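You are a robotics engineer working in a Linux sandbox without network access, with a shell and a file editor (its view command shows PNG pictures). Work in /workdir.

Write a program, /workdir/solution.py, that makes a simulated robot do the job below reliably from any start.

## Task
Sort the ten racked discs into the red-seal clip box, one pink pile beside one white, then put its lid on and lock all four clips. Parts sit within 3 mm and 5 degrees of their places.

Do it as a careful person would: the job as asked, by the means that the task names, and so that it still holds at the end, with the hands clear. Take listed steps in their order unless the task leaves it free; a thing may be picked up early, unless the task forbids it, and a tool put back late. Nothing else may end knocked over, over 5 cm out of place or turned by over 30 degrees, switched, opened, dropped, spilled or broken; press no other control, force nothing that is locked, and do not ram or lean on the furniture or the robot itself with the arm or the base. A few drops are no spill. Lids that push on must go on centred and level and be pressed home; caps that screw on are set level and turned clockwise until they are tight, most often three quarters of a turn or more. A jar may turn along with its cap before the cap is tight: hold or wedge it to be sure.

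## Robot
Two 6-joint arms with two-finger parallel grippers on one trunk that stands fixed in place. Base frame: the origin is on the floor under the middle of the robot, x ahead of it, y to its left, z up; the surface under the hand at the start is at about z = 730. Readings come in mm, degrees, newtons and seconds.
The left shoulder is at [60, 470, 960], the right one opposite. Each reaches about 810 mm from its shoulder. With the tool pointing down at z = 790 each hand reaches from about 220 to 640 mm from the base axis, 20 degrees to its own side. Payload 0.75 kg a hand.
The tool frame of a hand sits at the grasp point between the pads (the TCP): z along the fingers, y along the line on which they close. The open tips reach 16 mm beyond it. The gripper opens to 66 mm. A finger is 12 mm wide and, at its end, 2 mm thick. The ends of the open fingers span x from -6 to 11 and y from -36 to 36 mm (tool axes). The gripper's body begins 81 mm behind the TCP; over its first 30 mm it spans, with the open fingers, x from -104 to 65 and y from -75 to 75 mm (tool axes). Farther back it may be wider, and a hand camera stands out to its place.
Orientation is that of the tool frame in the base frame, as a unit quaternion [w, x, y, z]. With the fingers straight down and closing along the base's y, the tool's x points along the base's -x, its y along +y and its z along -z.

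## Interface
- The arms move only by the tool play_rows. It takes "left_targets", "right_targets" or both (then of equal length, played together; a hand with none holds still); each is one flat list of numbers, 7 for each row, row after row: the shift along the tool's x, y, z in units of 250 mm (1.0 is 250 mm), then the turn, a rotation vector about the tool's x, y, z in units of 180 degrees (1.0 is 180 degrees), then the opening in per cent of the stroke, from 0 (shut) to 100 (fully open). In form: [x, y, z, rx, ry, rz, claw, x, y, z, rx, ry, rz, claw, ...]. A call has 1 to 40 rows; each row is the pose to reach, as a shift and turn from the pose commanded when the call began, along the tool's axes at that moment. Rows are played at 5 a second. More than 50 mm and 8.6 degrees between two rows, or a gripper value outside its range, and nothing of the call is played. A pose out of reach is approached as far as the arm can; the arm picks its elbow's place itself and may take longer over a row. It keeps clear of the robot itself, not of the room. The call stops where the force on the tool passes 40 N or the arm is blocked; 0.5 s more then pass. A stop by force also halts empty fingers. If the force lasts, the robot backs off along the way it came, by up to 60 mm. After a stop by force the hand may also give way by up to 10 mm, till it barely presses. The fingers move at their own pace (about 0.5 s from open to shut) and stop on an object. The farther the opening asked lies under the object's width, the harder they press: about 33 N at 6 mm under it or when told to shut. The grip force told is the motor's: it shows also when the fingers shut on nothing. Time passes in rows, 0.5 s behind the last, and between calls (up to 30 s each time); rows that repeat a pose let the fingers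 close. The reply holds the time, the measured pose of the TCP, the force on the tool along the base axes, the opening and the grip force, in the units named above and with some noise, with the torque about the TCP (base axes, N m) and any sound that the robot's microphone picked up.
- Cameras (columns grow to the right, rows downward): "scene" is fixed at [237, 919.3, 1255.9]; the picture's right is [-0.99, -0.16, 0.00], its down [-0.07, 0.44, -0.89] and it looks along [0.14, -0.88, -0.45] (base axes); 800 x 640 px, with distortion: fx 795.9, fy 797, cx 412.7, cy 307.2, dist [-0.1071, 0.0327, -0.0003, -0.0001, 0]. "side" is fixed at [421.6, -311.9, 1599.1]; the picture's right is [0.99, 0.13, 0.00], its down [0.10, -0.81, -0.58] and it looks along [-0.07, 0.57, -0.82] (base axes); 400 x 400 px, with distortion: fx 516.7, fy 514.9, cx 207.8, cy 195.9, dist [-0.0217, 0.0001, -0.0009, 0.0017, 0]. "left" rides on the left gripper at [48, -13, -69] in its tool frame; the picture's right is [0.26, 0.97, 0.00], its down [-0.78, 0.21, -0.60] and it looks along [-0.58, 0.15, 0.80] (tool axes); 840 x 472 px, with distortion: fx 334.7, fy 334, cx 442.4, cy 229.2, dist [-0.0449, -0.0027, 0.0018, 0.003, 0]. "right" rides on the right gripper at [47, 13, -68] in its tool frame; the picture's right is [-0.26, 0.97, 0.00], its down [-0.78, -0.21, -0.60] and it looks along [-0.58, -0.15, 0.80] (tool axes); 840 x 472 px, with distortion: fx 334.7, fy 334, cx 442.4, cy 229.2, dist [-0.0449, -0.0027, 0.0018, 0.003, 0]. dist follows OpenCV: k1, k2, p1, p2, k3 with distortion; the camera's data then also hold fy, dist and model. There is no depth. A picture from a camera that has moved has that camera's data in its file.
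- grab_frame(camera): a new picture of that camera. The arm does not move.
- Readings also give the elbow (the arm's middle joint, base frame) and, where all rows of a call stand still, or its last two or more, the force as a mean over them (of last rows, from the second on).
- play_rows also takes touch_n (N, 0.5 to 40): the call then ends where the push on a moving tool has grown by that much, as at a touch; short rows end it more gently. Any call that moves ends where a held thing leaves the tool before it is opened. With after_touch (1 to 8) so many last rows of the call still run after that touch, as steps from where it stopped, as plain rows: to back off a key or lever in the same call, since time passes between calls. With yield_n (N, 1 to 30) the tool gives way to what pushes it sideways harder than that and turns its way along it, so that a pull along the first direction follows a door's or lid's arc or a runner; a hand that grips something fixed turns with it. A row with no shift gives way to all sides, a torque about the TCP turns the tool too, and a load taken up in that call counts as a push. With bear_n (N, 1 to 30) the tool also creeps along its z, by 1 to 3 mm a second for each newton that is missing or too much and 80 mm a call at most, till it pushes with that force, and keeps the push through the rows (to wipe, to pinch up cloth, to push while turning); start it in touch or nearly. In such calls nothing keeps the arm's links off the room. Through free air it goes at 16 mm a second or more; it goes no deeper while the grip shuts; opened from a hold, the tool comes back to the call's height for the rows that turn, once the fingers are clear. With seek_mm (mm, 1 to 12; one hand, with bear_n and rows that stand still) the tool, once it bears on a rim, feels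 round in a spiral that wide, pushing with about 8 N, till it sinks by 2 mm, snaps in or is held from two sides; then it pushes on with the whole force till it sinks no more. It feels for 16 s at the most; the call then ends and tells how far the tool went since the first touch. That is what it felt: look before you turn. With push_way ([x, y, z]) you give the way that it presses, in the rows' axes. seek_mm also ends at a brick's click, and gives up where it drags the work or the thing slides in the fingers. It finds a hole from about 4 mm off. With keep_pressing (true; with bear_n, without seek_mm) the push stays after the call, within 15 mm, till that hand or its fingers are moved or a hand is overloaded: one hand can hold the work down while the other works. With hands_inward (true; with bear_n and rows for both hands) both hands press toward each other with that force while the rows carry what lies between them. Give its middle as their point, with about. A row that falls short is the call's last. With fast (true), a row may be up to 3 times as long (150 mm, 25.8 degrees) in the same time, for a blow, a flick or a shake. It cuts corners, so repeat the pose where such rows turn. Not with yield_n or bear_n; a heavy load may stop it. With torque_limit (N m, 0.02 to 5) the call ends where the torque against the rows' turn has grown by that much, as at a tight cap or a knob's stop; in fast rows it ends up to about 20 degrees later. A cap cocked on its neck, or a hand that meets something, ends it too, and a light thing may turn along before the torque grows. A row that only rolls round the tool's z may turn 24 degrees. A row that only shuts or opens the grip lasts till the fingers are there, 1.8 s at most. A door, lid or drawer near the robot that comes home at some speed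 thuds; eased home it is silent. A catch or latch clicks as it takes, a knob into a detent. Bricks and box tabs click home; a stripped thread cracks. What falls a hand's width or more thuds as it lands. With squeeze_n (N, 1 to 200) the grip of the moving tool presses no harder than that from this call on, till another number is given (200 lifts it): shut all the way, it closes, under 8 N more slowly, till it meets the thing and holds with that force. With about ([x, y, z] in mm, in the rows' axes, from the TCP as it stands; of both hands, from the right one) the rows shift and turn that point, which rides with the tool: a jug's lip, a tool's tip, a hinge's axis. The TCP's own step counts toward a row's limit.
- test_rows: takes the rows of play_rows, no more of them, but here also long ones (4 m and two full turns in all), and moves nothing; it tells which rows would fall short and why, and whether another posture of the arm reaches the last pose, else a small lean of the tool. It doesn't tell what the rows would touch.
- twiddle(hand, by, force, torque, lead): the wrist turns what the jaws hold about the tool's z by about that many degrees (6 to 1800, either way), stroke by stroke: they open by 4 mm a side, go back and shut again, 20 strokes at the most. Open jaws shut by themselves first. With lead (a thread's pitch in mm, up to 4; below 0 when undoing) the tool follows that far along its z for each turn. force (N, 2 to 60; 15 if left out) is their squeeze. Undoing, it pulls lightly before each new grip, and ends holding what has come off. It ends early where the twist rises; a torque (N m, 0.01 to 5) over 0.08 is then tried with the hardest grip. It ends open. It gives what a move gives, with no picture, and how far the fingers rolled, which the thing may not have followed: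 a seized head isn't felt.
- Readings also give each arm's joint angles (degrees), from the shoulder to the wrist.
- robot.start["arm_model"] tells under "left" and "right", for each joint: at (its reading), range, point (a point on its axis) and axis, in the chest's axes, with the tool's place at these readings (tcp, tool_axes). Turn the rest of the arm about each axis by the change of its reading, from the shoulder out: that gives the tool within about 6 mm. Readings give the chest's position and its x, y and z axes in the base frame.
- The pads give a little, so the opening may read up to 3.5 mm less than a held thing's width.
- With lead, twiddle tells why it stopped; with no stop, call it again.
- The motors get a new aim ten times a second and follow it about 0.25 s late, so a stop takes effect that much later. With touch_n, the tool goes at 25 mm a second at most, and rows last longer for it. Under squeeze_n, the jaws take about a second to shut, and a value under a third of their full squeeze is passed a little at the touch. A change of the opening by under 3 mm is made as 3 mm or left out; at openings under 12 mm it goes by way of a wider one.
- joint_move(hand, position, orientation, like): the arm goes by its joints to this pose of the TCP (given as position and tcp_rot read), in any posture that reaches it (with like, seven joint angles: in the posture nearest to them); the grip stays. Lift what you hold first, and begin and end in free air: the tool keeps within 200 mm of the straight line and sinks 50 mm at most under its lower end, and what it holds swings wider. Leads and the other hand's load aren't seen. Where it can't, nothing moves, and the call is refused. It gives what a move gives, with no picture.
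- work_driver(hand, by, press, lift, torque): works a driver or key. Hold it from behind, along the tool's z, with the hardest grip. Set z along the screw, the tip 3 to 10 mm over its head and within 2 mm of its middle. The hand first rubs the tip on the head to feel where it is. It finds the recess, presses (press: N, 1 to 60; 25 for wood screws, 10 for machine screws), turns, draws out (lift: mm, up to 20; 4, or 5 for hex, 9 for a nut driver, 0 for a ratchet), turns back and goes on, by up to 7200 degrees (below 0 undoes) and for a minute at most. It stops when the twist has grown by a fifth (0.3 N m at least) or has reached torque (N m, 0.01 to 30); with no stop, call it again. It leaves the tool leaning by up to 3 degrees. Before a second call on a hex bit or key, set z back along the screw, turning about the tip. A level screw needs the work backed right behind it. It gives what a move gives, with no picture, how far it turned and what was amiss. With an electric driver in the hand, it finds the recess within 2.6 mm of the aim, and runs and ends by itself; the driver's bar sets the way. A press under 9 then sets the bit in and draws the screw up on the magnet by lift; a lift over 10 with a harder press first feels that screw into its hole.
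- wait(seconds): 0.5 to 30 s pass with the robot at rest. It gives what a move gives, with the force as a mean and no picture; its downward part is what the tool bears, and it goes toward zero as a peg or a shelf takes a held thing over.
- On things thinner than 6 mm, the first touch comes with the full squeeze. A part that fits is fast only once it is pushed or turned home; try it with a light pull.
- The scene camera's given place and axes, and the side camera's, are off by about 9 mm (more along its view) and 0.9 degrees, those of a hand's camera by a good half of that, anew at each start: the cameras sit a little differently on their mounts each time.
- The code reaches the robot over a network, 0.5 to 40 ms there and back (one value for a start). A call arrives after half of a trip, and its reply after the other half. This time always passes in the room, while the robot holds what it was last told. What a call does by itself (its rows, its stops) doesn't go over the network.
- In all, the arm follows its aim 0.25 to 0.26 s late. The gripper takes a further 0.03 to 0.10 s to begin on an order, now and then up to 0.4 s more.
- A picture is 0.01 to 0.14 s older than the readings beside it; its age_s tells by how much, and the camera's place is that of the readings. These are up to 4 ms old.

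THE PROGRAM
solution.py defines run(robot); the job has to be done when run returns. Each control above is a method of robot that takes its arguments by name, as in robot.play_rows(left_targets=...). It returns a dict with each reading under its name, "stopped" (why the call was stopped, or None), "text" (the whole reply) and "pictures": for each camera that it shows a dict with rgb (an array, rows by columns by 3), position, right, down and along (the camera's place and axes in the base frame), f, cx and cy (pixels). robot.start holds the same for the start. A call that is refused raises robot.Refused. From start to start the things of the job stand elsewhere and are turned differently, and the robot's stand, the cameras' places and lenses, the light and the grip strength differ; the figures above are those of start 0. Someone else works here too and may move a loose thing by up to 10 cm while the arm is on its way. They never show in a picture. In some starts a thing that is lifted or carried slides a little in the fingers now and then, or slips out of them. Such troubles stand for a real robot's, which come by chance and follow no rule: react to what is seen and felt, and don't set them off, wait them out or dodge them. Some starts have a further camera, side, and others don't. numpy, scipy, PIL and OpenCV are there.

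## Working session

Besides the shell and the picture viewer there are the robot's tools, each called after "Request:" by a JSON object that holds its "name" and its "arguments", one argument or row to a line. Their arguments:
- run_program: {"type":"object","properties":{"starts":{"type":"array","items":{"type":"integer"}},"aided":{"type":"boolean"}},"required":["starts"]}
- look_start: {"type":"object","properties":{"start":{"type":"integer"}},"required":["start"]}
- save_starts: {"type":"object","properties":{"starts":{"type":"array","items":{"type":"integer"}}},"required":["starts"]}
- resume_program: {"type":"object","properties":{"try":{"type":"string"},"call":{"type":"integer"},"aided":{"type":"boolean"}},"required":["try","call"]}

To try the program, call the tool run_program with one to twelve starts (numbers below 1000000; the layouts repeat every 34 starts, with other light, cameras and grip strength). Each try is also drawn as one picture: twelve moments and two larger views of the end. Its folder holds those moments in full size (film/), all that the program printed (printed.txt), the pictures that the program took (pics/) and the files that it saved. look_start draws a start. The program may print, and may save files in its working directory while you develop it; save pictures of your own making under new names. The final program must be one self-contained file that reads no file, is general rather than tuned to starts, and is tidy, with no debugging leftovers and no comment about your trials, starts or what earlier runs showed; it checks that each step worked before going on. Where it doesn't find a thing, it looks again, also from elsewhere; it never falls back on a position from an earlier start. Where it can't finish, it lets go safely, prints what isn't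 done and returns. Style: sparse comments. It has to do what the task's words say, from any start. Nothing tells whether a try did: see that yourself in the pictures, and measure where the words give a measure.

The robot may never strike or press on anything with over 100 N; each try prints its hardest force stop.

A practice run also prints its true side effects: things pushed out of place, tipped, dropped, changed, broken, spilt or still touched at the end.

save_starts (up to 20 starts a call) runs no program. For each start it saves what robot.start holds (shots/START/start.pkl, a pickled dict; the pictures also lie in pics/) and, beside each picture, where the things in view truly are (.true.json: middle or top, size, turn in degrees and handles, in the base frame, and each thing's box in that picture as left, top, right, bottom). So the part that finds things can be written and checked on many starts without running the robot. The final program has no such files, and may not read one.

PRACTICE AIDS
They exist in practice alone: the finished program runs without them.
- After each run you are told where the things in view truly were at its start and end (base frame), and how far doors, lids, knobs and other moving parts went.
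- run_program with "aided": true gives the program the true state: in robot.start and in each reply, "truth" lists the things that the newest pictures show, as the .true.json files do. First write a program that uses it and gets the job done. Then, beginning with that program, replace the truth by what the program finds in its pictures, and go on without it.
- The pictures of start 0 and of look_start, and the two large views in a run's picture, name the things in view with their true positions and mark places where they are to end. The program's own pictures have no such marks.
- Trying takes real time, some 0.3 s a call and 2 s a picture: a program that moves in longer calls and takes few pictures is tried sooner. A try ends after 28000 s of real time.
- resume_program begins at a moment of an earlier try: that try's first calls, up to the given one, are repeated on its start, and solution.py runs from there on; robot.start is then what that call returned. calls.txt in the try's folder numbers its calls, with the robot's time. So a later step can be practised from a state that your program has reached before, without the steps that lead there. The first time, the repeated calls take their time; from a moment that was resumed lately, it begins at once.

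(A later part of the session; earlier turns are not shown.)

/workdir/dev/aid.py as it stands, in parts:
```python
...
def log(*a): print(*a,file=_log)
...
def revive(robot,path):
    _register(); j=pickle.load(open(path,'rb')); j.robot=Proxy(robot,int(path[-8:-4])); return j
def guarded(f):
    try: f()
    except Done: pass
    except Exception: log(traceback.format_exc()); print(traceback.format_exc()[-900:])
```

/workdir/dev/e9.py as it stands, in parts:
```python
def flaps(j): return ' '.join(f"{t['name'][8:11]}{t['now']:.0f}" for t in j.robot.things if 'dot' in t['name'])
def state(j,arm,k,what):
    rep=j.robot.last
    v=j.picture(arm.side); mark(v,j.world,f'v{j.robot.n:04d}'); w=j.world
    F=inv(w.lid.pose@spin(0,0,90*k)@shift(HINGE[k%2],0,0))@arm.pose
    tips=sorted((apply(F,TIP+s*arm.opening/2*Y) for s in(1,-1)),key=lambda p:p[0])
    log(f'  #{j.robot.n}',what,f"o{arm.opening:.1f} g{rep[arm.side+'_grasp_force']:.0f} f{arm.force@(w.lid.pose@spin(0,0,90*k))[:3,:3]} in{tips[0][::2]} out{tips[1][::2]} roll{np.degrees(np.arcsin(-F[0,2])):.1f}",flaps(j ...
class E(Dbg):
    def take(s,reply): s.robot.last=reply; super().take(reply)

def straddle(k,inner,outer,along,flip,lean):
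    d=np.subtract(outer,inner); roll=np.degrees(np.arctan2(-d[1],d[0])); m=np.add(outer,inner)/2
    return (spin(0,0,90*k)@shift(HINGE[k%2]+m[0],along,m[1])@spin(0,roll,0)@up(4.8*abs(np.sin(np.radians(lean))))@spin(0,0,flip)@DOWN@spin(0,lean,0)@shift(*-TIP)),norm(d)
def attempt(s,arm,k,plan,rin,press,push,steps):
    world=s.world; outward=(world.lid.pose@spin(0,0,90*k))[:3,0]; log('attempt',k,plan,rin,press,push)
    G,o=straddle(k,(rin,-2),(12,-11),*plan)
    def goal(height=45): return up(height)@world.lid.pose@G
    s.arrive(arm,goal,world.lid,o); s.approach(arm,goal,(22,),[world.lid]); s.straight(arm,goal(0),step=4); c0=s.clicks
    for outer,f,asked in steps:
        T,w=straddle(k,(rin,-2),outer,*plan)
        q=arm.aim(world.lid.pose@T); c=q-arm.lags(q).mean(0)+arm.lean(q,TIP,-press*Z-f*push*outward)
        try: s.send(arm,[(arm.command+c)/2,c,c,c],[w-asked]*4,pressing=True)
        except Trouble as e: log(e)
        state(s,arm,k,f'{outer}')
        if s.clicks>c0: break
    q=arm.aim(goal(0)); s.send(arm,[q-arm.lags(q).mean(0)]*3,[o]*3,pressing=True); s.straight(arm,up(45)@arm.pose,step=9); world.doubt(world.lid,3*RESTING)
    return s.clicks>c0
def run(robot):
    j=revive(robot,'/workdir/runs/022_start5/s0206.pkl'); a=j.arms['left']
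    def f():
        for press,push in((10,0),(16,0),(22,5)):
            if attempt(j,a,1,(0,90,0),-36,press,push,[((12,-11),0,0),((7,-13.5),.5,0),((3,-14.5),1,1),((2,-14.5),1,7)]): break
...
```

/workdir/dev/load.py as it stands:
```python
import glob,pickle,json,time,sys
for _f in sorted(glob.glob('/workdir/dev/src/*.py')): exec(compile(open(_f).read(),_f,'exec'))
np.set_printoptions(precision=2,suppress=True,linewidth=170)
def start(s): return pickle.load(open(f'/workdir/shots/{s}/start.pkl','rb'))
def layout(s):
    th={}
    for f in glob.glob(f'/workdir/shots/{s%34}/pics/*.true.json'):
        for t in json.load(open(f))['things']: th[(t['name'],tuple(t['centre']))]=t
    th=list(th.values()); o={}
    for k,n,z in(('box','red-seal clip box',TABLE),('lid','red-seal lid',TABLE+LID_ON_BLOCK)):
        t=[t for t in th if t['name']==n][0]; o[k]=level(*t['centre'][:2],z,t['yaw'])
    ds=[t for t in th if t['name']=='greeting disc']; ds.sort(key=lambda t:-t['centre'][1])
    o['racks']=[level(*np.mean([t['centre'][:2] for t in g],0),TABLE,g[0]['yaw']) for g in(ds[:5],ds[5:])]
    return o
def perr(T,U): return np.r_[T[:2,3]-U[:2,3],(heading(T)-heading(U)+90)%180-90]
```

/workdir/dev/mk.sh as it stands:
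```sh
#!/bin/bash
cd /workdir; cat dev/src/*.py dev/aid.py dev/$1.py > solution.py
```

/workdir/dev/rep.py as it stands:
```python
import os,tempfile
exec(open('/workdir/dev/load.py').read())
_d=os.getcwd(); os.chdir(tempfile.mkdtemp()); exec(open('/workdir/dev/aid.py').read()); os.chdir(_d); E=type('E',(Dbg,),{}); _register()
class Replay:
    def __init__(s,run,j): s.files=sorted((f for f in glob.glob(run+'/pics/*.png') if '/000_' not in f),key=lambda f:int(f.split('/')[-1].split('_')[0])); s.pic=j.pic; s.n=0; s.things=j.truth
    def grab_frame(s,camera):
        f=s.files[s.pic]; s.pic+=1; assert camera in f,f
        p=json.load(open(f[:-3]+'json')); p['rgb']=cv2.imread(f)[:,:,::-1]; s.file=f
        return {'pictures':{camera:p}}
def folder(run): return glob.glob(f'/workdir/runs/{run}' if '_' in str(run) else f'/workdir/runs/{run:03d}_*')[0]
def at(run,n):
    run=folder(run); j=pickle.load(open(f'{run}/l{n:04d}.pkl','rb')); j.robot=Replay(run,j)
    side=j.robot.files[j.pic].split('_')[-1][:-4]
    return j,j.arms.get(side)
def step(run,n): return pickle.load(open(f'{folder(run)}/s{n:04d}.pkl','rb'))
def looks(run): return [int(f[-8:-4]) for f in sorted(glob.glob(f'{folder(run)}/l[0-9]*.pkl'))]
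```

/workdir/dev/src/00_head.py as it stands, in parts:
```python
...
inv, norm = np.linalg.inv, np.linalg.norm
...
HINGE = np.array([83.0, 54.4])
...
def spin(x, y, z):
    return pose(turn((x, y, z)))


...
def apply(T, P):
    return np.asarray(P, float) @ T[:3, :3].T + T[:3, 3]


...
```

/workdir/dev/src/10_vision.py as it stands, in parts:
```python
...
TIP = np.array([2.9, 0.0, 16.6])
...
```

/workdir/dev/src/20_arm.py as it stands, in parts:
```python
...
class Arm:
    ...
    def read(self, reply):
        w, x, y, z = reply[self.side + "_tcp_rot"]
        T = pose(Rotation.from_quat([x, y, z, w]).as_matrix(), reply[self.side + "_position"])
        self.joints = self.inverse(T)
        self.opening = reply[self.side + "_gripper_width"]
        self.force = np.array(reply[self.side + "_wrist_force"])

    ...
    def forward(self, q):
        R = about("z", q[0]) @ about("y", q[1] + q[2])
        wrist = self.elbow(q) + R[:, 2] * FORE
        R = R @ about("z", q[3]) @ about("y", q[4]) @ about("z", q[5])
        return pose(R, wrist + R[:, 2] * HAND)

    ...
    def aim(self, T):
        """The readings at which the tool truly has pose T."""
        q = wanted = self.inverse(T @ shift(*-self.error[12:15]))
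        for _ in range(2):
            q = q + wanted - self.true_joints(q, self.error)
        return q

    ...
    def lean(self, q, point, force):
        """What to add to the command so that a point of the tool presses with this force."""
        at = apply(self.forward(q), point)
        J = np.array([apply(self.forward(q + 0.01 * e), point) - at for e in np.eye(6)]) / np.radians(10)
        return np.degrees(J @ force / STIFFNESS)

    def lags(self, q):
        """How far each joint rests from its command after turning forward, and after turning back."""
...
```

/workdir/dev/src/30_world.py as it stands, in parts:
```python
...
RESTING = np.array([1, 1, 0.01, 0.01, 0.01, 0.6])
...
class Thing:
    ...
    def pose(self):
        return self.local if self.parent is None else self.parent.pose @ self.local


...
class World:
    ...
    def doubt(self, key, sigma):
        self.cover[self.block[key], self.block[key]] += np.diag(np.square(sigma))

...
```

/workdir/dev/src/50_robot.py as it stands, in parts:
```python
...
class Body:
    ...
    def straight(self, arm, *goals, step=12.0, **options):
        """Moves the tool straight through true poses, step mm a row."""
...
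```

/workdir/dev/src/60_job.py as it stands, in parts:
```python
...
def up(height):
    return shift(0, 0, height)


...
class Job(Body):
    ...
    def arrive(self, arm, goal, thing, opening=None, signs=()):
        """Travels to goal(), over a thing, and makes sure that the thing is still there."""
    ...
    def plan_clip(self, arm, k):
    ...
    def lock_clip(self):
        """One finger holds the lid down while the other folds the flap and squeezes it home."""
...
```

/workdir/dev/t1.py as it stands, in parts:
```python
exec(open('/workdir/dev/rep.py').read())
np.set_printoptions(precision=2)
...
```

Request:
{"name": "run_program", "arguments": {
  "starts": [3,8,18,5,13,32],
  "aided": true
}}

```text
start 3: the program ran to its end; ended at 266 s after 148 calls; force stops 0; side effects: red box/cap is still touched; red box flap1 is still touched; picture: runs/026_start3/film.png
truly, at the start (base frame, mm): red-seal clip box middle [419.0, 99.0, 760.0], turned 113.0 degrees; greeting disc middle [385.0, 361.0, 775.0], turned -95.0 degrees; greeting disc middle [421.0, 357.0, 775.0], turned -95.0 degrees; greeting disc middle [457.0, 354.0, 775.0], turned -95.0 degrees; greeting disc middle [492.0, 350.0, 775.0], turned -95.0 degrees; greeting disc middle [528.0, 347.0, 775.0], turned -95.0 degrees; greeting disc middle [358.0, -89.0, 775.0], turned -83.0 degrees; greeting disc middle [394.0, -85.0, 775.0], turned -83.0 degrees; greeting disc middle [429.0, -80.0, 775.0], turned -83.0 degrees; greeting disc middle [465.0, -76.0, 775.0], turned -83.0 degrees; greeting disc middle [501.0, -72.0, 775.0], turned -83.0 degrees; red-seal lid middle [598.0, 167.0, 776.0], turned -83.0 degrees; disc rack middle [429.0, -80.0, 744.0], turned -83.0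 degrees; red lid four-dot clip middle [534.0, 159.0, 780.0], turned to 0.0 degrees (shut 90.0, open 0.0); disc rack middle [457.0, 354.0, 744.0], turned -95.0 degrees; red lid three-dot clip middle [587.0, 259.0, 780.0], turned to 0.0 degrees (shut 90.0, open 0.0)
truly, at the end (base frame, mm): red-seal clip box middle [394.0, 108.0, 760.0], turned 109.0 degrees; greeting disc middle [385.0, 361.0, 775.0], turned -95.0 degrees; greeting disc middle [421.0, 357.0, 775.0], turned -95.0 degrees; greeting disc middle [457.0, 354.0, 775.0], turned -95.0 degrees; greeting disc middle [492.0, 350.0, 775.0], turned -95.0 degrees; greeting disc middle [528.0, 347.0, 775.0], turned -95.0 degrees; greeting disc middle [358.0, -89.0, 775.0], turned -83.0 degrees; greeting disc middle [394.0, -85.0, 775.0], turned -83.0 degrees; greeting disc middle [429.0, -80.0, 775.0], turned -83.0 degrees; greeting disc middle [465.0, -76.0, 775.0], turned -83.0 degrees; greeting disc middle [501.0, -72.0, 775.0], turned -83.0 degrees; red-seal lid middle [394.0, 108.0, 792.0], turned -71.0 degrees; red lid one-dot clip middle [422.0, 30.0, 785.0], turned to 90.0 degrees (shut 90.0, open 0.0); red lid four-dot clip middle [342.0, 90.0, 785.0], turned to 90.0 degrees (shut 90.0, open 0.0); red lid two-dot clip middle [447.0, 127.0, 785.0], turned to 90.0 degrees (shut 90.0, open 0.0); disc rack middle [429.0, -80.0, 744.0], turned -83.0 degrees
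truly, parts that move: red lid four-dot clip turns from 90 (shut) to 0 (open) degrees: 0 at the start, 0 to 90 on the way, 90 at the end; red lid three-dot clip turns from 90 (shut) to 0 (open) degrees: 0 at the start, 0 to 90 on the way, 90 at the end; red lid one-dot clip turns from 90 (shut) to 0 (open) degrees: 0 at the start, 0 to 90 on the way, 90 at the end; red lid two-dot clip turns from 90 (shut) to 0 (open) degrees: 0 at the start, 0 to 90 on the way, 90 at the end
Trying again: the right arm did not get there (it fell short)
Trying again: the lid has moved
Trying again: a clip did not click
p
    try: f()
         ~^^
  File "solution.py", line 1596, in lock_clip
    self.send(arm, [arm.command] + [q - arm.lags(q).mean(0)] * 2, [widths[0]] * 3, pressing=True)
    ~~~~~~~~~^^^^^^^^^^^^^^^^^^^^^^^^^^^^^^^^^^^^^^^^^^^^^^^^^^^^^^^^^^^^^^^^^^^^^^^^^^^^^^^^^^^^
  File "solution.py", line 1711, in send
    super().send(arm,c,o,**k)
    ~~~~~~~~~~~~^^^^^^^^^^^^^
  File "solution.py", line 1004, in send
    reply = self.robot.play_rows(**{arm.side + "_targets": arm.rows(commands, openings)}, **options)
  File "solution.py", line 1625, in call
    s.n+=1; rep=a(*x,**kw); s.reply=rep; s.t=rep.get("time_s",s.t)
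                ~^^^^^^^^^
           ~~~~~~~~~~~~^^
Refused: row 2 steps farther than a row can; nothing moved

start 8: the program ran to its end; ended at 207 s after 128 calls; force stops 0; side effects: none; picture: runs/026_start8/film.png
truly, at the start (base frame, mm): red-seal clip box middle [321.0, 18.0, 760.0], turned -43.0 degrees; greeting disc middle [241.0, 186.0, 775.0], turned -80.0 degrees; greeting disc middle [276.0, 193.0, 775.0], turned -80.0 degrees; greeting disc middle [312.0, 199.0, 775.0], turned -80.0 degrees; greeting disc middle [347.0, 206.0, 775.0], turned -80.0 degrees; greeting disc middle [383.0, 212.0, 775.0], turned -80.0 degrees; greeting disc middle [303.0, -140.0, 775.0], turned -113.0 degrees; greeting disc middle [336.0, -154.0, 775.0], turned -113.0 degrees; greeting disc middle [369.0, -168.0, 775.0], turned -113.0 degrees; greeting disc middle [402.0, -182.0, 775.0], turned -113.0 degrees; greeting disc middle [435.0, -197.0, 775.0], turned -113.0 degrees; red-seal lid middle [507.0, 30.0, 776.0], turned -94.0 degrees; disc rack middle [369.0, -168.0, 744.0], turned -113.0 degrees; red lid one-dot clip middle [500.0, -62.0, 780.0], turned to 0.0 degrees (shut 90.0, open 0.0); red lid four-dot clip middle [442.0, 35.0, 780.0], turned to 0.0 degrees (shut 90.0, open 0.0); lid block middle [507.0, 30.0, 752.0], turned -94.0 degrees
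truly, at the end (base frame, mm): red-seal clip box middle [305.0, 16.0, 760.0], turned -42.0 degrees; greeting disc middle [241.0, 186.0, 775.0], turned -80.0 degrees; greeting disc middle [276.0, 193.0, 775.0], turned -80.0 degrees; greeting disc middle [312.0, 199.0, 775.0], turned -80.0 degrees; greeting disc middle [347.0, 206.0, 775.0], turned -80.0 degrees; greeting disc middle [383.0, 212.0, 775.0], turned -80.0 degrees; greeting disc middle [303.0, -140.0, 775.0], turned -113.0 degrees; greeting disc middle [336.0, -154.0, 775.0], turned -113.0 degrees; greeting disc middle [369.0, -168.0, 775.0], turned -113.0 degrees; greeting disc middle [402.0, -182.0, 775.0], turned -113.0 degrees; greeting disc middle [435.0, -197.0, 775.0], turned -113.0 degrees; red-seal lid middle [305.0, 16.0, 792.0], turned -42.0 degrees; disc rack middle [312.0, 199.0, 744.0], turned -80.0 degrees
truly, parts that move: red lid one-dot clip turns from 90 (shut) to 0 (open) degrees: 0 at the start, 0 to 90 on the way, 90 at the end; red lid four-dot clip turns from 90 (shut) to 0 (open) degrees: 0 at the start, 0 to 90 on the way, 90 at the end; red lid three-dot clip turns from 90 (shut) to 0 (open) degrees: 0 at the start, 0 to 90 on the way, 90 at the end; red lid two-dot clip turns from 90 (shut) to 0 (open) degrees: 0 at the start, 0 to 90 on the way, 90 at the end

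start 18: the program ran to its end; ended at 205 s after 123 calls; force stops 0; side effects: none; picture: runs/026_start18/film.png
truly, at the start (base frame, mm): red-seal clip box middle [400.0, 172.0, 760.0], turned 60.0 degrees; greeting disc middle [344.0, 351.0, 775.0], turned -94.0 degrees; greeting disc middle [380.0, 349.0, 775.0], turned -94.0 degrees; greeting disc middle [416.0, 347.0, 775.0], turned -94.0 degrees; greeting disc middle [452.0, 344.0, 775.0], turned -94.0 degrees; greeting disc middle [488.0, 342.0, 775.0], turned -94.0 degrees; greeting disc middle [371.0, -83.0, 775.0], turned -116.0 degrees; greeting disc middle [403.0, -98.0, 775.0], turned -116.0 degrees; greeting disc middle [436.0, -114.0, 775.0], turned -116.0 degrees; greeting disc middle [468.0, -130.0, 775.0], turned -116.0 degrees; greeting disc middle [500.0, -146.0, 775.0], turned -116.0 degrees; red-seal lid middle [585.0, 112.0, 776.0], turned -88.0 degrees; disc rack middle [436.0, -114.0, 744.0], turned -116.0 degrees; red lid four-dot clip middle [520.0, 110.0, 780.0], turned to 0.0 degrees (shut 90.0, open 0.0); disc rack middle [416.0, 347.0, 744.0], turned -94.0 degrees; red lid one-dot clip middle [588.0, 20.0, 780.0], turned to 0.0 degrees (shut 90.0, open 0.0)
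truly, at the end (base frame, mm): red-seal clip box middle [426.0, 141.0, 760.0], turned 41.0 degrees; greeting disc middle [344.0, 351.0, 775.0], turned -94.0 degrees; greeting disc middle [380.0, 349.0, 775.0], turned -94.0 degrees; greeting disc middle [416.0, 347.0, 775.0], turned -94.0 degrees; greeting disc middle [452.0, 344.0, 775.0], turned -94.0 degrees; greeting disc middle [488.0, 342.0, 775.0], turned -94.0 degrees; greeting disc middle [371.0, -83.0, 775.0], turned -116.0 degrees; greeting disc middle [403.0, -98.0, 775.0], turned -116.0 degrees; greeting disc middle [436.0, -114.0, 775.0], turned -116.0 degrees; greeting disc middle [468.0, -130.0, 775.0], turned -116.0 degrees; greeting disc middle [500.0, -146.0, 775.0], turned -116.0 degrees; red-seal lid middle [426.0, 140.0, 792.0], turned 41.0 degrees; disc rack middle [416.0, 347.0, 744.0], turned -94.0 degrees; red lid two-dot clip middle [389.0, 181.0, 785.0], turned to 90.0 degrees (shut 90.0, open 0.0)
truly, parts that move: red lid four-dot clip turns from 90 (shut) to 0 (open) degrees: 0 at the start, -14.8 to 90 on the way, -14.8 at the end; red lid one-dot clip turns from 90 (shut) to 0 (open) degrees: 0 at the start, 0 to 90 on the way, 90 at the end; red lid three-dot clip turns from 90 (shut) to 0 (open) degrees: 0 at the start, 0 to 90 on the way, 90 at the end; red lid two-dot clip turns from 90 (shut) to 0 (open) degrees: 0 at the start, 0 to 90 on the way, 90 at the end

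start 5: the program ran to its end; ended at 240 s after 136 calls; force stops 0; side effects: none; picture: runs/026_start5/film.png
truly, at the start (base frame, mm): red-seal clip box middle [328.0, 109.0, 760.0], turned -126.0 degrees; greeting disc middle [238.0, 319.0, 775.0], turned -83.0 degrees; greeting disc middle [274.0, 323.0, 775.0], turned -83.0 degrees; greeting disc middle [310.0, 328.0, 775.0], turned -83.0 degrees; greeting disc middle [345.0, 332.0, 775.0], turned -83.0 degrees; greeting disc middle [381.0, 337.0, 775.0], turned -83.0 degrees; greeting disc middle [268.0, -65.0, 775.0], turned -82.0 degrees; greeting disc middle [304.0, -60.0, 775.0], turned -82.0 degrees; greeting disc middle [339.0, -55.0, 775.0], turned -82.0 degrees; greeting disc middle [375.0, -50.0, 775.0], turned -82.0 degrees; greeting disc middle [411.0, -45.0, 775.0], turned -82.0 degrees; red-seal lid middle [499.0, 141.0, 776.0], turned -84.0 degrees; disc rack middle [339.0, -55.0, 744.0], turned -82.0 degrees; red lid one-dot clip middle [509.0, 49.0, 780.0], turned to 0.0 degrees (shut 90.0, open 0.0); red lid four-dot clip middle [435.0, 135.0, 780.0], turned to 0.0 degrees (shut 90.0, open 0.0); disc rack middle [310.0, 328.0, 744.0], turned -83.0 degrees
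truly, at the end (base frame, mm): red-seal clip box middle [320.0, 143.0, 760.0], turned -98.0 degrees; greeting disc middle [238.0, 319.0, 775.0], turned -83.0 degrees; greeting disc middle [274.0, 323.0, 775.0], turned -83.0 degrees; greeting disc middle [310.0, 328.0, 775.0], turned -83.0 degrees; greeting disc middle [345.0, 332.0, 775.0], turned -83.0 degrees; greeting disc middle [381.0, 337.0, 775.0], turned -83.0 degrees; greeting disc middle [268.0, -65.0, 775.0], turned -82.0 degrees; greeting disc middle [304.0, -60.0, 775.0], turned -82.0 degrees; greeting disc middle [339.0, -55.0, 775.0], turned -82.0 degrees; greeting disc middle [375.0, -50.0, 775.0], turned -82.0 degrees; greeting disc middle [411.0, -45.0, 775.0], turned -82.0 degrees; red-seal lid middle [320.0, 143.0, 792.0], turned -98.0 degrees; disc rack middle [310.0, 328.0, 744.0], turned -83.0 degrees; red lid three-dot clip middle [333.0, 234.0, 797.0], turned to -10.9 degrees (shut 90.0, open 0.0); red lid four-dot clip middle [266.0, 150.0, 785.0], turned to 90.0 degrees (shut 90.0, open 0.0)
truly, parts that move: red lid one-dot clip turns from 90 (shut) to 0 (open) degrees: 0 at the start, 0 to 90 on the way, 90 at the end; red lid four-dot clip turns from 90 (shut) to 0 (open) degrees: 0 at the start, 0 to 90 on the way, 90 at the end; red lid three-dot clip turns from 90 (shut) to 0 (open) degrees: 0 at the start, -10.9 to 90 on the way, -10.9 at the end; red lid two-dot clip turns from 90 (shut) to 0 (open) degrees: 0 at the start, -11.2 to 90 on the way, -11.1 at the end
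Trying again: a clip did not click
Trying again: the lid has moved

start 13: the program ran to its end; ended at 211 s after 131 calls; force stops 0; side effects: none; picture: runs/026_start13/film.png
truly, at the start (base frame, mm): red-seal clip box middle [307.0, 188.0, 760.0], turned 33.0 degrees; greeting disc middle [272.0, 336.0, 775.0], turned -85.0 degrees; greeting disc middle [308.0, 339.0, 775.0], turned -85.0 degrees; greeting disc middle [344.0, 343.0, 775.0], turned -85.0 degrees; greeting disc middle [380.0, 346.0, 775.0], turned -85.0 degrees; greeting disc middle [416.0, 349.0, 775.0], turned -85.0 degrees; greeting disc middle [319.0, -53.0, 775.0], turned -92.0 degrees; greeting disc middle [355.0, -54.0, 775.0], turned -92.0 degrees; greeting disc middle [391.0, -55.0, 775.0], turned -92.0 degrees; greeting disc middle [426.0, -57.0, 775.0], turned -92.0 degrees; greeting disc middle [462.0, -58.0, 775.0], turned -92.0 degrees; red-seal lid middle [476.0, 109.0, 776.0], turned -93.0 degrees; red lid one-dot clip middle [472.0, 17.0, 780.0], turned to 0.0 degrees (shut 90.0, open 0.0); disc rack middle [391.0, -55.0, 744.0], turned -92.0 degrees; red lid four-dot clip middle [411.0, 112.0, 780.0], turned to 0.0 degrees (shut 90.0, open 0.0); lid block middle [476.0, 109.0, 752.0], turned -93.0 degrees
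truly, at the end (base frame, mm): red-seal clip box middle [315.0, 183.0, 760.0], turned 35.0 degrees; greeting disc middle [272.0, 336.0, 775.0], turned -85.0 degrees; greeting disc middle [308.0, 339.0, 775.0], turned -85.0 degrees; greeting disc middle [344.0, 343.0, 775.0], turned -85.0 degrees; greeting disc middle [380.0, 346.0, 775.0], turned -85.0 degrees; greeting disc middle [416.0, 349.0, 775.0], turned -85.0 degrees; greeting disc middle [319.0, -53.0, 775.0], turned -92.0 degrees; greeting disc middle [355.0, -54.0, 775.0], turned -92.0 degrees; greeting disc middle [391.0, -55.0, 775.0], turned -92.0 degrees; greeting disc middle [426.0, -57.0, 775.0], turned -92.0 degrees; greeting disc middle [462.0, -58.0, 775.0], turned -92.0 degrees; red-seal lid middle [315.0, 183.0, 792.0], turned 35.0 degrees; disc rack middle [344.0, 343.0, 744.0], turned -85.0 degrees; red lid two-dot clip middle [284.0, 228.0, 785.0], turned to 90.0 degrees (shut 90.0, open 0.0); red lid one-dot clip middle [383.0, 230.0, 785.0], turned to 90.0 degrees (shut 90.0, open 0.0)
truly, parts that move: red lid one-dot clip turns from 90 (shut) to 0 (open) degrees: 0 at the start, 0 to 90 on the way, 90 at the end; red lid four-dot clip turns from 90 (shut) to 0 (open) degrees: 0 at the start, 0 to 90 on the way, 90 at the end; red lid three-dot clip turns from 90 (shut) to 0 (open) degrees: 0 at the start, 0 to 90 on the way, 90 at the end; red lid two-dot clip turns from 90 (shut) to 0 (open) degrees: 0 at the start, 0 to 90 on the way, 90 at the end

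start 32: the program ran to its end; ended at 279 s after 176 calls; force stops 0; side effects: none; picture: runs/026_start32/film.png
truly, at the start (base frame, mm): red-seal clip box middle [296.0, 59.0, 760.0], turned -103.0 degrees; greeting disc middle [293.0, 236.0, 775.0], turned -58.0 degrees; greeting disc middle [323.0, 255.0, 775.0], turned -58.0 degrees; greeting disc middle [354.0, 274.0, 775.0], turned -58.0 degrees; greeting disc middle [384.0, 294.0, 775.0], turned -58.0 degrees; greeting disc middle [415.0, 313.0, 775.0], turned -58.0 degrees; greeting disc middle [260.0, -111.0, 775.0], turned -92.0 degrees; greeting disc middle [296.0, -112.0, 775.0], turned -92.0 degrees; greeting disc middle [332.0, -113.0, 775.0], turned -92.0 degrees; greeting disc middle [368.0, -114.0, 775.0], turned -92.0 degrees; greeting disc middle [404.0, -115.0, 775.0], turned -92.0 degrees; red-seal lid middle [450.0, 84.0, 776.0], turned -99.0 degrees; disc rack middle [332.0, -113.0, 744.0], turned -92.0 degrees; red lid one-dot clip middle [436.0, -7.0, 780.0], turned to 0.0 degrees (shut 90.0, open 0.0); red lid four-dot clip middle [386.0, 94.0, 780.0], turned to 0.0 degrees (shut 90.0, open 0.0); lid block middle [450.0, 84.0, 752.0], turned -99.0 degrees
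truly, at the end (base frame, mm): red-seal clip box middle [277.0, 59.0, 760.0], turned -103.0 degrees; greeting disc middle [293.0, 236.0, 775.0], turned -58.0 degrees; greeting disc middle [323.0, 255.0, 775.0], turned -58.0 degrees; greeting disc middle [354.0, 274.0, 775.0], turned -58.0 degrees; greeting disc middle [384.0, 294.0, 775.0], turned -58.0 degrees; greeting disc middle [415.0, 313.0, 775.0], turned -58.0 degrees; greeting disc middle [260.0, -111.0, 775.0], turned -92.0 degrees; greeting disc middle [296.0, -112.0, 775.0], turned -92.0 degrees; greeting disc middle [332.0, -113.0, 775.0], turned -92.0 degrees; greeting disc middle [368.0, -114.0, 775.0], turned -92.0 degrees; greeting disc middle [404.0, -115.0, 775.0], turned -92.0 degrees; red-seal lid middle [277.0, 59.0, 792.0], turned -103.0 degrees; red lid three-dot clip middle [295.0, 140.0, 785.0], turned to 90.0 degrees (shut 90.0, open 0.0); red lid four-dot clip middle [213.0, 74.0, 795.0], turned to 0.1 degrees (shut 90.0, open 0.0); red lid two-dot clip middle [330.0, 47.0, 785.0], turned to 90.0 degrees (shut 90.0, open 0.0); red lid one-dot clip middle [258.0, -21.0, 785.0], turned to 90.0 degrees (shut 90.0, open 0.0)
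truly, parts that move: red lid one-dot clip turns from 90 (shut) to 0 (open) degrees: 0 at the start, 0 to 90 on the way, 90 at the end; red lid four-dot clip turns from 90 (shut) to 0 (open) degrees: 0 at the start, 0 to 0.1 on the way, 0.1 at the end; red lid three-dot clip turns from 90 (shut) to 0 (open) degrees: 0 at the start, -15 to 90 on the way, 90 at the end; red lid two-dot clip turns from 90 (shut) to 0 (open) degrees: 0 at the start, 0 to 90 on the way, 90 at the end
Trying again: the lid is not seated
Trying again: a clip did not click
Trying again: no arm reaches a clip
Trying again: no arm reaches a clip
```

```bash
cd /workdir; for s in 3 8 18 5 13 32; do echo "-- $s"; grep -E "before|after|misfit|TROUBLE|click|stopped" runs/026_start$s/log.txt | sed -E 's/\.0([],)])/\1/g; s/  +/ /g; s/wall=.*//; s/play_rows None//' | cut -c1-190 | grep -vE "box \[ *-?[0-9]{2,}|box \[ *-?[0-9.]+ +-?[0-9]{2,}" | head -14; done
```

```text
-- 3
 #73 before tip in lid [71. 45.6 -5.3] lid in box [ 2.9 4.2 65.3 1.9 -1. -0.1] o15.1 [([415, 101, 761], 114, 1), ([414, 100, 794], -66, 2)]
 #75 after tip in lid [71. 45.6 -5.3] lid in box [ 3.1 4.1 65.5 1.9 -1. -0.1] o24.1 [([416, 100, 760], 115, 0), ([416, 100, 792], -65, 0)]
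 misfit 0.6 [ 2. 1.9 63.6 0.1 0.4 1.4] [([416, 100, 760], 114, 0), ([416, 100, 792], -66, 0)]
 #91  ['heard: click']
 #103  ['heard: click']
 #113  ['heard: click']
 #124  ['heard: click']
TROUBLE the right arm did not get there (it fell short)
TROUBLE the lid has moved
TROUBLE a clip did not click
-- 8
 #72 before tip in lid [71.9 45. -2.9] lid in box [ 4.7 5.9 62.8 2.2 -1.3 -0.2] o15.1 [([314, 17, 760], -42, 0), ([314, 17, 792], -42, 0)]
 #74 after tip in lid [71.9 45. -2.9] lid in box [ 5.4 5.5 62.1 2.2 -1.4 -0.2] o24.4 [([314, 17, 760], -42, 0), ([314, 17, 792], -42, 0)]
 misfit 1.0 [ 4.5 4.8 63.8 -0.1 0.6 0.5] [([314, 17, 760], -42, 0), ([314, 17, 792], -42, 0)]
 #90  ['heard: click']
 #102  ['heard: click']
 #111  ['heard: click']
 #126  ['heard: click']
-- 18
 #71 before tip in lid [72.5 44.2 -1.2] lid in box [ -4.7 -4.9 63.3 2.3 3.4 179.9] o15.2 [([401, 167, 760], 60, 0), ([401, 166, 793], 60, 1)]
 #73 after tip in lid [72.5 44.2 -1.2] lid in box [ -4.7 -4.7 63.2 2.3 3.4 179.9] o24.2 [([401, 167, 760], 60, 0), ([401, 166, 792], 60, 0)]
 misfit 1.0 [ -4.4 -4.4 63.7 0.9 0.1 -179.6] [([401, 167, 760], 60, 0), ([401, 166, 792], 60, 0)]
 #89  ['heard: click']
 #100  ['heard: click']
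 #112  ['heard: click']
 #120  ['heard: click']
-- 5
 #68 before tip in lid [71.1 46. -4.5] lid in box [ 4.5 3.2 65.2 1.8 -1.2 -0.1] o15.3 [([327, 114, 760], -125, 0), ([327, 113, 794], -125, 2)]
 #70 after tip in lid [71.1 46. -4.5] lid in box [ 4.7 3. 64.9 1.8 -1.2 0.1] o24.2 [([327, 113, 760], -125, 0), ([327, 112, 792], -125, 0)]
 misfit 0.4 [ 2.2 2.7 63.2 -0.1 0.6 1.4] [([327, 113, 760], -125, 0), ([327, 112, 792], -124, 0)]
 #83  ['heard: click']
 #94  ['heard: click']
TROUBLE a clip did not click
TROUBLE the lid has moved
 #121  ['heard: click']
 #133  ['heard: click']
-- 13
 misfit 0.6 [ 5.7 -3.5 63.8 0.1 -0.7 -178.5] [([313, 188, 760], 35, 0), ([314, 188, 792], 35, 0)]
 #94  ['heard: click']
 #106  ['heard: click']
 #119  ['heard: click']
 #129  ['heard: click']
-- 32
 #74 before tip in lid [71.5 45.4 -3.4] lid in box [ 1.4 2.6 65.6 1.9 -0.8 -0.2] o15.6 [([292, 64, 760], -103, 0), ([293, 61, 796], -103, 1)]
 #76 after tip in lid [71.5 45.4 -3.4] lid in box [ 1.3 2.6 65.6 1.7 -0.8 -0.3] o24.5 [([292, 64, 760], -103, 0), ([293, 59, 795], -104, 0)]
 misfit 4.6 [-0.6 2.6 66.1 1.5 -0.8 -0.3] [([292, 64, 760], -103, 0), ([293, 59, 795], -104, 2)]
TROUBLE the lid is not seated
 #92 before tip in lid [72.1 45. -0.9] lid in box [-0.4 2.3 66.5 1.5 -1. -0.4] o25.9 [([292, 64, 760], -103, 0), ([293, 59, 795], -104, 2)]
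 #94 after tip in lid [71.8 45.2 -1.2] lid in box [-0.4 2.3 66.5 1.5 -1. -0.4] o15.6 [([292, 64, 760], -103, 0), ([292, 59, 795], -104, 2)]
 #119 before tip in lid [71.3 45.1 -2.3] lid in box [ 4.2 4.5 62.6 2.2 -1.3 0.1] o15.4 [([288, 69, 760], -103, 0), ([288, 69, 794], -102, 1)]
 #121 after tip in lid [71.3 45.1 -2.3] lid in box [ 4.1 4.7 62.6 2. -1.3 0.2] o24.5 [([288, 69, 760], -103, 0), ([288, 69, 792], -102, 0)]
 misfit 0.2 [ 3.7 4.9 63.3 -0.2 0.5 0.3] [([288, 69, 760], -103, 0), ([288, 69, 792], -102, 0)]
 #138  ['heard: click']
TROUBLE a clip did not click
 #162  ['heard: click']
 #174  ['heard: click']
TROUBLE no arm reaches a clip
```

```bash
cd /workdir; cat > dev/t_flaps.py <<'E'
exec(open('/workdir/dev/rep.py').read())
for run in sys.argv[1:]:
    print('--',run); ev=[]
    for f in sorted(glob.glob(folder(run)+'/s[0-9]*.pkl')):
        n=int(f[-8:-4]); j=step(run,n)
        if j.lid_on and j.open_clips:
            c=sorted([(round(b[0]+4*(a is not j.last)+20*j.open_clips[k],1),a.side[0],k,b[1]) for a in j.arms.values() for k in j.open_clips for b in [j.plan_clip(a,k)] if b])
            ev.append((n,f'step {c[:1]}'))
    L=looks(run); old=None
    for a,n in zip(L,L[1:]):
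        j,_=at(run,n)
        if j.lid_on:
            o=' '.join(sorted(f"{t['name'][8:11]}{t['now']:.0f}" for t in j.truth if 'dot' in t['name']))+str([(t['centre'],t['yaw'],t['tilt']) for t in j.truth if t['name']=='red-seal lid']).replace('.0','')
            if o!=old: ev.append((a,'   '+o))
            old=o
    for n,e in sorted(ev): print(n,e)
E
python3 dev/t_flaps.py 026_start18 026_start5 026_start32 026_start3
```

```text
-- 026_start18
78    fou0 one0 thr0 two0[([401, 166, 792], 60, 0)]
78 step [(np.float64(1.6), 'l', 1, (-36, 0, 90, 0))]
91 step [(np.float64(1.9), 'l', 0, (-36, 0, 90, 0))]
93    fou90 one0 thr0 two0[([399, 167, 792], 60, 0)]
102 step [(np.float64(1.9), 'l', 2, (-36, 0, -90, 0))]
104    fou90 one0 two0[([401, 170, 792], 61, 0)]
114 step [(np.float64(4.1), 'l', 3, (-48, 0, 90, 0))]
116    fou90 one90 thr90 two0[([395, 161, 792], 61, 0)]
-- 026_start5
75    fou0 one0 thr0 two0[([327, 112, 792], -124, 0)]
75 step [(np.float64(1.5), 'l', 3, (-36, 0, -90, 0))]
85 step [(np.float64(2.0), 'l', 0, (-36, 0, -90, 0))]
87    fou0 thr0 two90[([322, 116, 792], -126, 0)]
96 step [(np.float64(2.2), 'l', 2, (-36, 0, 90, 0))]
98    fou0 one0 two90[([315, 109, 792], -126, 0)]
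109 step [(np.float64(4.6), 'l', 1, (-48, 0, 90, 0))]
111    fou0 one14 thr-11 two-11[([306, 136, 792], -97, 0)]
112 step [(np.float64(3.5), 'l', 1, (-48, 0, 90, 0))]
122 step [(np.float64(22.5), 'l', 2, (-36, 0, 90, 0))]
124    fou90 one14 two-11[([318, 137, 792], -97, 0)]
-- 026_start32
126    fou0 one0 thr0 two0[([288, 69, 792], -102, 0)]
126 step [(np.float64(1.8), 'l', 0, (-36, 0, -90, 0))]
139 step [(np.float64(2.3), 'l', 0, (-36, 0, -90, 0))]
141    fou0 one0 thr0 two90[([279, 70, 792], -103, 0)]
143    fou0 thr0 two90[([279, 70, 792], -103, 0)]
151 step [(np.float64(2.6), 'l', 2, (-36, 0, 90, 0))]
153    fou0 one0 thr-15 two90[([275, 60, 792], -103, 0)]
157    fou0 one0 two90[([275, 60, 792], -103, 0)]
164 step [(np.float64(22.7), 'l', 0, (-36, 0, -90, 0))]
166    fou0 one90 thr-15 two90[([277, 61, 792], -102, 0)]
175 step []
176 step []
-- 026_start3
80    fou0 one0 thr0 two0[([416, 100, 792], -66, 0)]
80 step [(np.float64(1.1), 'l', 1, (-36, 0, 90, 0))]
93 step [(np.float64(1.9), 'l', 3, (-36, 0, -90, 0))]
95    fou90 one0 thr0 two0[([421, 103, 792], -66, 0)]
105 step [(np.float64(2.6), 'l', 0, (-36, 0, -90, 0))]
107    fou90 one0 thr0 two90[([417, 99, 792], -66, 0)]
115 step [(np.float64(10.7), 'r', 2, (-36, 0, 90, -20))]
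118    fou90 one0 two90[([420, 93, 792], -66, 0)]
127 step [(np.float64(24.7), 'r', 2, (-36, 0, 90, -20))]
130    fou90 one90 two90[([398, 106, 792], -70, 0)]
131 step [(np.float64(23.7), 'r', 2, (-36, -6.699999999999999, 90, -10))]
141 step [(np.float64(43.9), 'r', 2, (-36, -6.699999999999999, 90, -10))]
143    fou90 one90 two90[([395, 108, 792], -71, 0)]
```

```bash
cd /workdir; python3 - <<'E'
s=open('dev/e9.py').read()
i=s.index('class E'); s=s[:i]+'''
class E(Dbg):
    def take(s,reply): s.robot.last=reply; super().take(reply)
    def send(s,arm,c,o,**k):
        if k.get('pressing'):
            for a,b in(((0,14),) if s.whole else ((0,2),(2,5),(5,8),(8,14))) if len(c)==14 else ((0,3),):
                super().send(arm,c[a:b],o[a:b],**k); state(s,arm,s.k,f'{o[b-1]:.0f}')
        else: super().send(arm,c,o,**k)
    def approach(s,arm,goal,*a):
        t=apply(inv(s.world.lid.pose)@goal(0),TIP)[:2]/HINGE; s.k=int(np.round(np.degrees(np.arctan2(t[1],t[0]))/90))%4
        super().approach(arm,goal,*a)
def run(robot):
    n={96:'5',139:'32'}; 
    p=np.array(robot.start['left_position']); best=None
    for c,st in n.items():
        j=revive(robot,f'/workdir/runs/026_start{st}/s{c:04d}.pkl'); a=j.arms['left']
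        if norm(a.forward(a.joints)[:3,3]-p)<2: break
    j.whole=True
    def f():
        try: j.lock_clip()
        except Trouble as e: log(e)
        state(j,a,j.k,'end')
    guarded(f)
'''
open('dev/e9.py','w').write(s)
E
dev/mk.sh e9
```

```text
(no output)
```

Request:
{"name": "resume_program", "arguments": {
  "try": "026_start5",
  "call": 96,
  "aided": true
}}

```text
start 5: the program ran to its end; ended at 180 s after 14 calls; force stops 0; side effects: none; picture: runs/027_start5/film.png
truly, at the start (base frame, mm): red-seal clip box middle [328.0, 109.0, 760.0], turned -126.0 degrees; greeting disc middle [238.0, 319.0, 775.0], turned -83.0 degrees; greeting disc middle [274.0, 323.0, 775.0], turned -83.0 degrees; greeting disc middle [310.0, 328.0, 775.0], turned -83.0 degrees; greeting disc middle [345.0, 332.0, 775.0], turned -83.0 degrees; greeting disc middle [381.0, 337.0, 775.0], turned -83.0 degrees; greeting disc middle [268.0, -65.0, 775.0], turned -82.0 degrees; greeting disc middle [304.0, -60.0, 775.0], turned -82.0 degrees; greeting disc middle [339.0, -55.0, 775.0], turned -82.0 degrees; greeting disc middle [375.0, -50.0, 775.0], turned -82.0 degrees; greeting disc middle [411.0, -45.0, 775.0], turned -82.0 degrees; red-seal lid middle [499.0, 141.0, 776.0], turned -84.0 degrees; disc rack middle [339.0, -55.0, 744.0], turned -82.0 degrees; red lid one-dot clip middle [509.0, 49.0, 780.0], turned to 0.0 degrees (shut 90.0, open 0.0); red lid four-dot clip middle [435.0, 135.0, 780.0], turned to 0.0 degrees (shut 90.0, open 0.0); disc rack middle [310.0, 328.0, 744.0], turned -83.0 degrees
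truly, at the end (base frame, mm): red-seal clip box middle [322.0, 115.0, 760.0], turned -126.0 degrees; greeting disc middle [238.0, 319.0, 775.0], turned -83.0 degrees; greeting disc middle [274.0, 323.0, 775.0], turned -83.0 degrees; greeting disc middle [310.0, 328.0, 775.0], turned -83.0 degrees; greeting disc middle [345.0, 332.0, 775.0], turned -83.0 degrees; greeting disc middle [381.0, 337.0, 775.0], turned -83.0 degrees; greeting disc middle [268.0, -65.0, 775.0], turned -82.0 degrees; greeting disc middle [304.0, -60.0, 775.0], turned -82.0 degrees; greeting disc middle [339.0, -55.0, 775.0], turned -82.0 degrees; greeting disc middle [375.0, -50.0, 775.0], turned -82.0 degrees; greeting disc middle [411.0, -45.0, 775.0], turned -82.0 degrees; red-seal lid middle [322.0, 115.0, 792.0], turned -126.0 degrees; red lid one-dot clip middle [270.0, 44.0, 787.0], turned to 52.8 degrees (shut 90.0, open 0.0); red lid two-dot clip middle [366.0, 83.0, 785.0], turned to 90.0 degrees (shut 90.0, open 0.0); red lid four-dot clip middle [269.0, 154.0, 795.0], turned to 0.1 degrees (shut 90.0, open 0.0); disc rack middle [339.0, -55.0, 744.0], turned -82.0 degrees
truly, parts that move: red lid one-dot clip turns from 90 (shut) to 0 (open) degrees: 0 at the start, 0 to 81.2 on the way, 52.8 at the end; red lid four-dot clip turns from 90 (shut) to 0 (open) degrees: 0 at the start, 0 to 0.1 on the way, 0.1 at the end; red lid three-dot clip turns from 90 (shut) to 0 (open) degrees: 0 at the start, 0 to 90 on the way, 90 at the end; red lid two-dot clip turns from 90 (shut) to 0 (open) degrees: 0 at the start, 0 to 90 on the way, 90 at the end
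```

```bash
cd /workdir; cut -c1-220 runs/027_start5/log.txt | sed -E 's/\.0([],)])/\1/g; s/  +/ /g' | grep -v "corr\|mean force\|allow\|taken" | tail -22; sed -n '96,109p' runs/026_start5/calls.txt | tr '\n' '|'; ls runs/026_start5/film
```

```text
 #106 30 o34.9 g16 f[-0.3 -5.1 12.7] in[-35.2 -1.9] out[ -2.1 -12.8] roll18.4 one81 two90 fou0 [([317, 112, 760], 0), ([317, 112, 792], 0)]
 #108 49 o49.1 g1 f[ 8.8 11.8 -0.6] in[-40.5 -2. ] out[ 6.8 -15. ] roll15.3 one53 two90 fou0 [([322, 115, 760], 0), ([322, 115, 792], 0)]
a clip did not click
 #110 end o48.9 g0 f[ 0.7 1.2 -6.8] in[-40.2 44.8] out[ 7. 31.9] roll15.3 one53 two90 fou0 [([322, 115, 760], 0), ([322, 115, 792], 0)]
96 158.8 s play_rows|97 161.7 s play_rows|98 161.7 s grab_frame|99 163.1 s play_rows|100 164.3 s play_rows|101 164.3 s grab_frame|102 165.5 s play_rows|103 166.7 s play_rows|104 167.8 s play_rows|105 169.7 s play_rows|106 177.8 s play_rows|107 179.2 s play_rows|108 180.9 s play_rows|109 182.6 s play_rows|00_0s.png
01_18s.png
02_31s.png
03_59s.png
04_70s.png
05_88s.png
06_99s.png
07_117s.png
08_140s.png
09_178s.png
10_203s.png
11_240s.png
```

```bash
cd /workdir; python3 - <<'E'
s=open('dev/e9.py').read()
s=s.replace("t['now']:.0f","t['now']:.1f")
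i=s.index('class E'); s=s[:i]+'''
class E(Dbg):
    def take(s,reply): s.robot.last=reply; super().take(reply)
def attempt(s,arm,k,plan,steps):
    world=s.world; outward=(world.lid.pose@spin(0,0,90*k))[:3,0]; log('attempt',k,plan)
    G,o=straddle(k,(12,-11),*plan)
    def goal(height=45): return up(height)@world.lid.pose@G
    s.arrive(arm,goal,world.lid,o); s.approach(arm,goal,(22,),[world.lid]); s.straight(arm,goal(0),step=4); c0=s.clicks
    for outer,press,push,asked in steps:
        T,w=straddle(k,outer,*plan)
        q=arm.aim(world.lid.pose@T); c=q-arm.lags(q).mean(0)+arm.lean(q,TIP,-press*Z-push*outward)
        try: s.send(arm,[(arm.command+c)/2,c,c],[w-asked]*3,pressing=True)
        except Trouble as e: log(e)
        state(s,arm,k,f'{outer} {press} {push} {asked}')
        if s.clicks>c0: break
    q=arm.aim(goal(0)); s.send(arm,[q-arm.lags(q).mean(0)]*3,[o]*3,pressing=True); s.straight(arm,up(45)@arm.pose,step=9); world.doubt(world.lid,3*RESTING)
    return s.clicks>c0
def run(robot):
    j=revive(robot,'/workdir/runs/026_start5/s0096.pkl'); a=j.arms['left']
    def f():
        e=(1,-14.5)
        attempt(j,a,2,(-36,0,90,0),[((12,-11),13,0,0),((7,-13.5),13,1,0),((4,-14),13,2,0),(e,13,3,0),(e,13,3,3),(e,13,3,6),(e,18,3,6),(e,23,3,6),(e,28,3,6),(e,28,3,10),(e,28,3,14)])
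        state(j,a,2,'end')
    guarded(f)
'''
open('dev/e9.py','w').write(s)
E
dev/mk.sh e9; for s in 3 8 18 5 13 32; do for n in $(grep click runs/026_start$s/log.txt | grep heard | sed 's/ *#\([0-9]*\).*/\1/'); do awk -v n=$n '$1==n-1{a=$2} $1==n{printf "%.1f ", $2-a}' runs/026_start$s/calls.txt; done; echo; done
```

```text
13.2 8.5 13.0 9.0 
8.6 4.7 3.7 1.3 
8.3 8.3 7.7 3.9 
13.1 9.1 1.4 13.1 
8.5 9.1 8.1 1.3 
1.3 13.6 1.4 
```

Request:
{"name": "resume_program", "arguments": {
  "try": "026_start5",
  "call": 96,
  "aided": true
}}

```text
start 5: the program ran to its end; ended at 198 s after 33 calls; force stops 0; side effects: red box/cap is still touched; red box flap1 is still touched; picture: runs/028_start5/film.png
truly, at the start (base frame, mm): red-seal clip box middle [328.0, 109.0, 760.0], turned -126.0 degrees; greeting disc middle [238.0, 319.0, 775.0], turned -83.0 degrees; greeting disc middle [274.0, 323.0, 775.0], turned -83.0 degrees; greeting disc middle [310.0, 328.0, 775.0], turned -83.0 degrees; greeting disc middle [345.0, 332.0, 775.0], turned -83.0 degrees; greeting disc middle [381.0, 337.0, 775.0], turned -83.0 degrees; greeting disc middle [268.0, -65.0, 775.0], turned -82.0 degrees; greeting disc middle [304.0, -60.0, 775.0], turned -82.0 degrees; greeting disc middle [339.0, -55.0, 775.0], turned -82.0 degrees; greeting disc middle [375.0, -50.0, 775.0], turned -82.0 degrees; greeting disc middle [411.0, -45.0, 775.0], turned -82.0 degrees; red-seal lid middle [499.0, 141.0, 776.0], turned -84.0 degrees; disc rack middle [339.0, -55.0, 744.0], turned -82.0 degrees; red lid one-dot clip middle [509.0, 49.0, 780.0], turned to 0.0 degrees (shut 90.0, open 0.0); red lid four-dot clip middle [435.0, 135.0, 780.0], turned to 0.0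 degrees (shut 90.0, open 0.0); disc rack middle [310.0, 328.0, 744.0], turned -83.0 degrees
truly, at the end (base frame, mm): red-seal clip box middle [316.0, 110.0, 760.0], turned -126.0 degrees; greeting disc middle [238.0, 319.0, 775.0], turned -83.0 degrees; greeting disc middle [274.0, 323.0, 775.0], turned -83.0 degrees; greeting disc middle [310.0, 328.0, 775.0], turned -83.0 degrees; greeting disc middle [345.0, 332.0, 775.0], turned -83.0 degrees; greeting disc middle [381.0, 337.0, 775.0], turned -83.0 degrees; greeting disc middle [268.0, -65.0, 775.0], turned -82.0 degrees; greeting disc middle [304.0, -60.0, 775.0], turned -82.0 degrees; greeting disc middle [339.0, -55.0, 775.0], turned -82.0 degrees; greeting disc middle [375.0, -50.0, 775.0], turned -82.0 degrees; greeting disc middle [411.0, -45.0, 775.0], turned -82.0 degrees; red-seal lid middle [316.0, 110.0, 792.0], turned -126.0 degrees; red lid one-dot clip middle [268.0, 42.0, 785.0], turned to 90.0 degrees (shut 90.0, open 0.0); red lid two-dot clip middle [361.0, 77.0, 785.0], turned to 90.0 degrees (shut 90.0, open 0.0); red lid four-dot clip middle [263.0, 147.0, 795.0], turned to 0.1 degrees (shut 90.0, open 0.0); disc rack middle [339.0, -55.0, 744.0], turned -82.0 degrees
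truly, parts that move: red lid one-dot clip turns from 90 (shut) to 0 (open) degrees: 0 at the start, 0 to 90 on the way, 90 at the end; red lid four-dot clip turns from 90 (shut) to 0 (open) degrees: 0 at the start, 0 to 0.1 on the way, 0.1 at the end; red lid three-dot clip turns from 90 (shut) to 0 (open) degrees: 90 at the start, 90 to 90 on the way, 90 at the end; red lid two-dot clip turns from 90 (shut) to 0 (open) degrees: 90 at the start, 90 to 90 on the way, 90 at the end
^^^^^^^^^^^^^^^^^^^^^^^^^^^^^^^^^^^^^^^^^^^^^^^^^^^^^^^^^^^^^^^^^^^^^^^^^^^^^^^^^^^^^^^^
  File "solution.py", line 1725, in attempt
    q=arm.aim(goal(0)); s.send(arm,[q-arm.lags(q).mean(0)]*3,[o]*3,pressing=True); s.straight(arm,up(45)@arm.pose,step=9); world.doubt(world.lid,3*RESTING)
                        ~~~~~~^^^^^^^^^^^^^^^^^^^^^^^^^^^^^^^^^^^^^^^^^^^^^^^^^^^
  File "solution.py", line 1004, in send
    reply = self.robot.play_rows(**{arm.side + "_targets": arm.rows(commands, openings)}, **options)
  File "solution.py", line 1625, in call
    s.n+=1; rep=a(*x,**kw); s.reply=rep; s.t=rep.get("time_s",s.t)
                ~^^^^^^^^^
           ~~~~~~~~~~~~^^
Refused: row 1 steps farther than a row can; nothing moved
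```

```bash
cd /workdir; cut -c1-220 runs/028_start5/log.txt | sed -E 's/\.0([],)])/\1/g; s/  +/ /g' | grep -v "corr\|mean force\|allow\|taken" | tail -22
```

```text
Traceback (most recent call last):
 File "solution.py", line 1699, in guarded
 try: f()
 ~^^
 File "solution.py", line 1731, in f
 attempt(j,a,2,(-36,0,90,0),[((12,-11),13,0,0),((7,-13.5),13,1,0),((4,-14),13,2,0),(e,13,3,0),(e,13,3,3),(e,13,3,6),(e,18,3,6),(e,23,3,6),(e,28,3,6),(e,28,3,10),(e,28,3,14)])
 ~~~~~~~^^^^^^^^^^^^^^^^^^^^^^^^^^^^^^^^^^^^^^^^^^^^^^^^^^^^^^^^^^^^^^^^^^^^^^^^^^^^^^^^^^^^^^^^^^^^^^^^^^^^^^^^^^^^^^^^^^^^^^^^^^^^^^^^^^^^^^^^^^^^^^^^^^^^^^^^^^^^^^^^^^^^^^
 File "solution.py", line 1725, in attempt
 q=arm.aim(goal(0)); s.send(arm,[q-arm.lags(q).mean(0)]*3,[o]*3,pressing=True); s.straight(arm,up(45)@arm.pose,step=9); world.doubt(world.lid,3*RESTING)
 ~~~~~~^^^^^^^^^^^^^^^^^^^^^^^^^^^^^^^^^^^^^^^^^^^^^^^^^^^
 File "solution.py", line 1004, in send
 reply = self.robot.play_rows(**{arm.side + "_targets": arm.rows(commands, openings)}, **options)
 File "solution.py", line 1625, in call
 s.n+=1; rep=a(*x,**kw); s.reply=rep; s.t=rep.get("time_s",s.t)
 ~^^^^^^^^^
Refused: row 1 steps farther than a row can; nothing moved
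```

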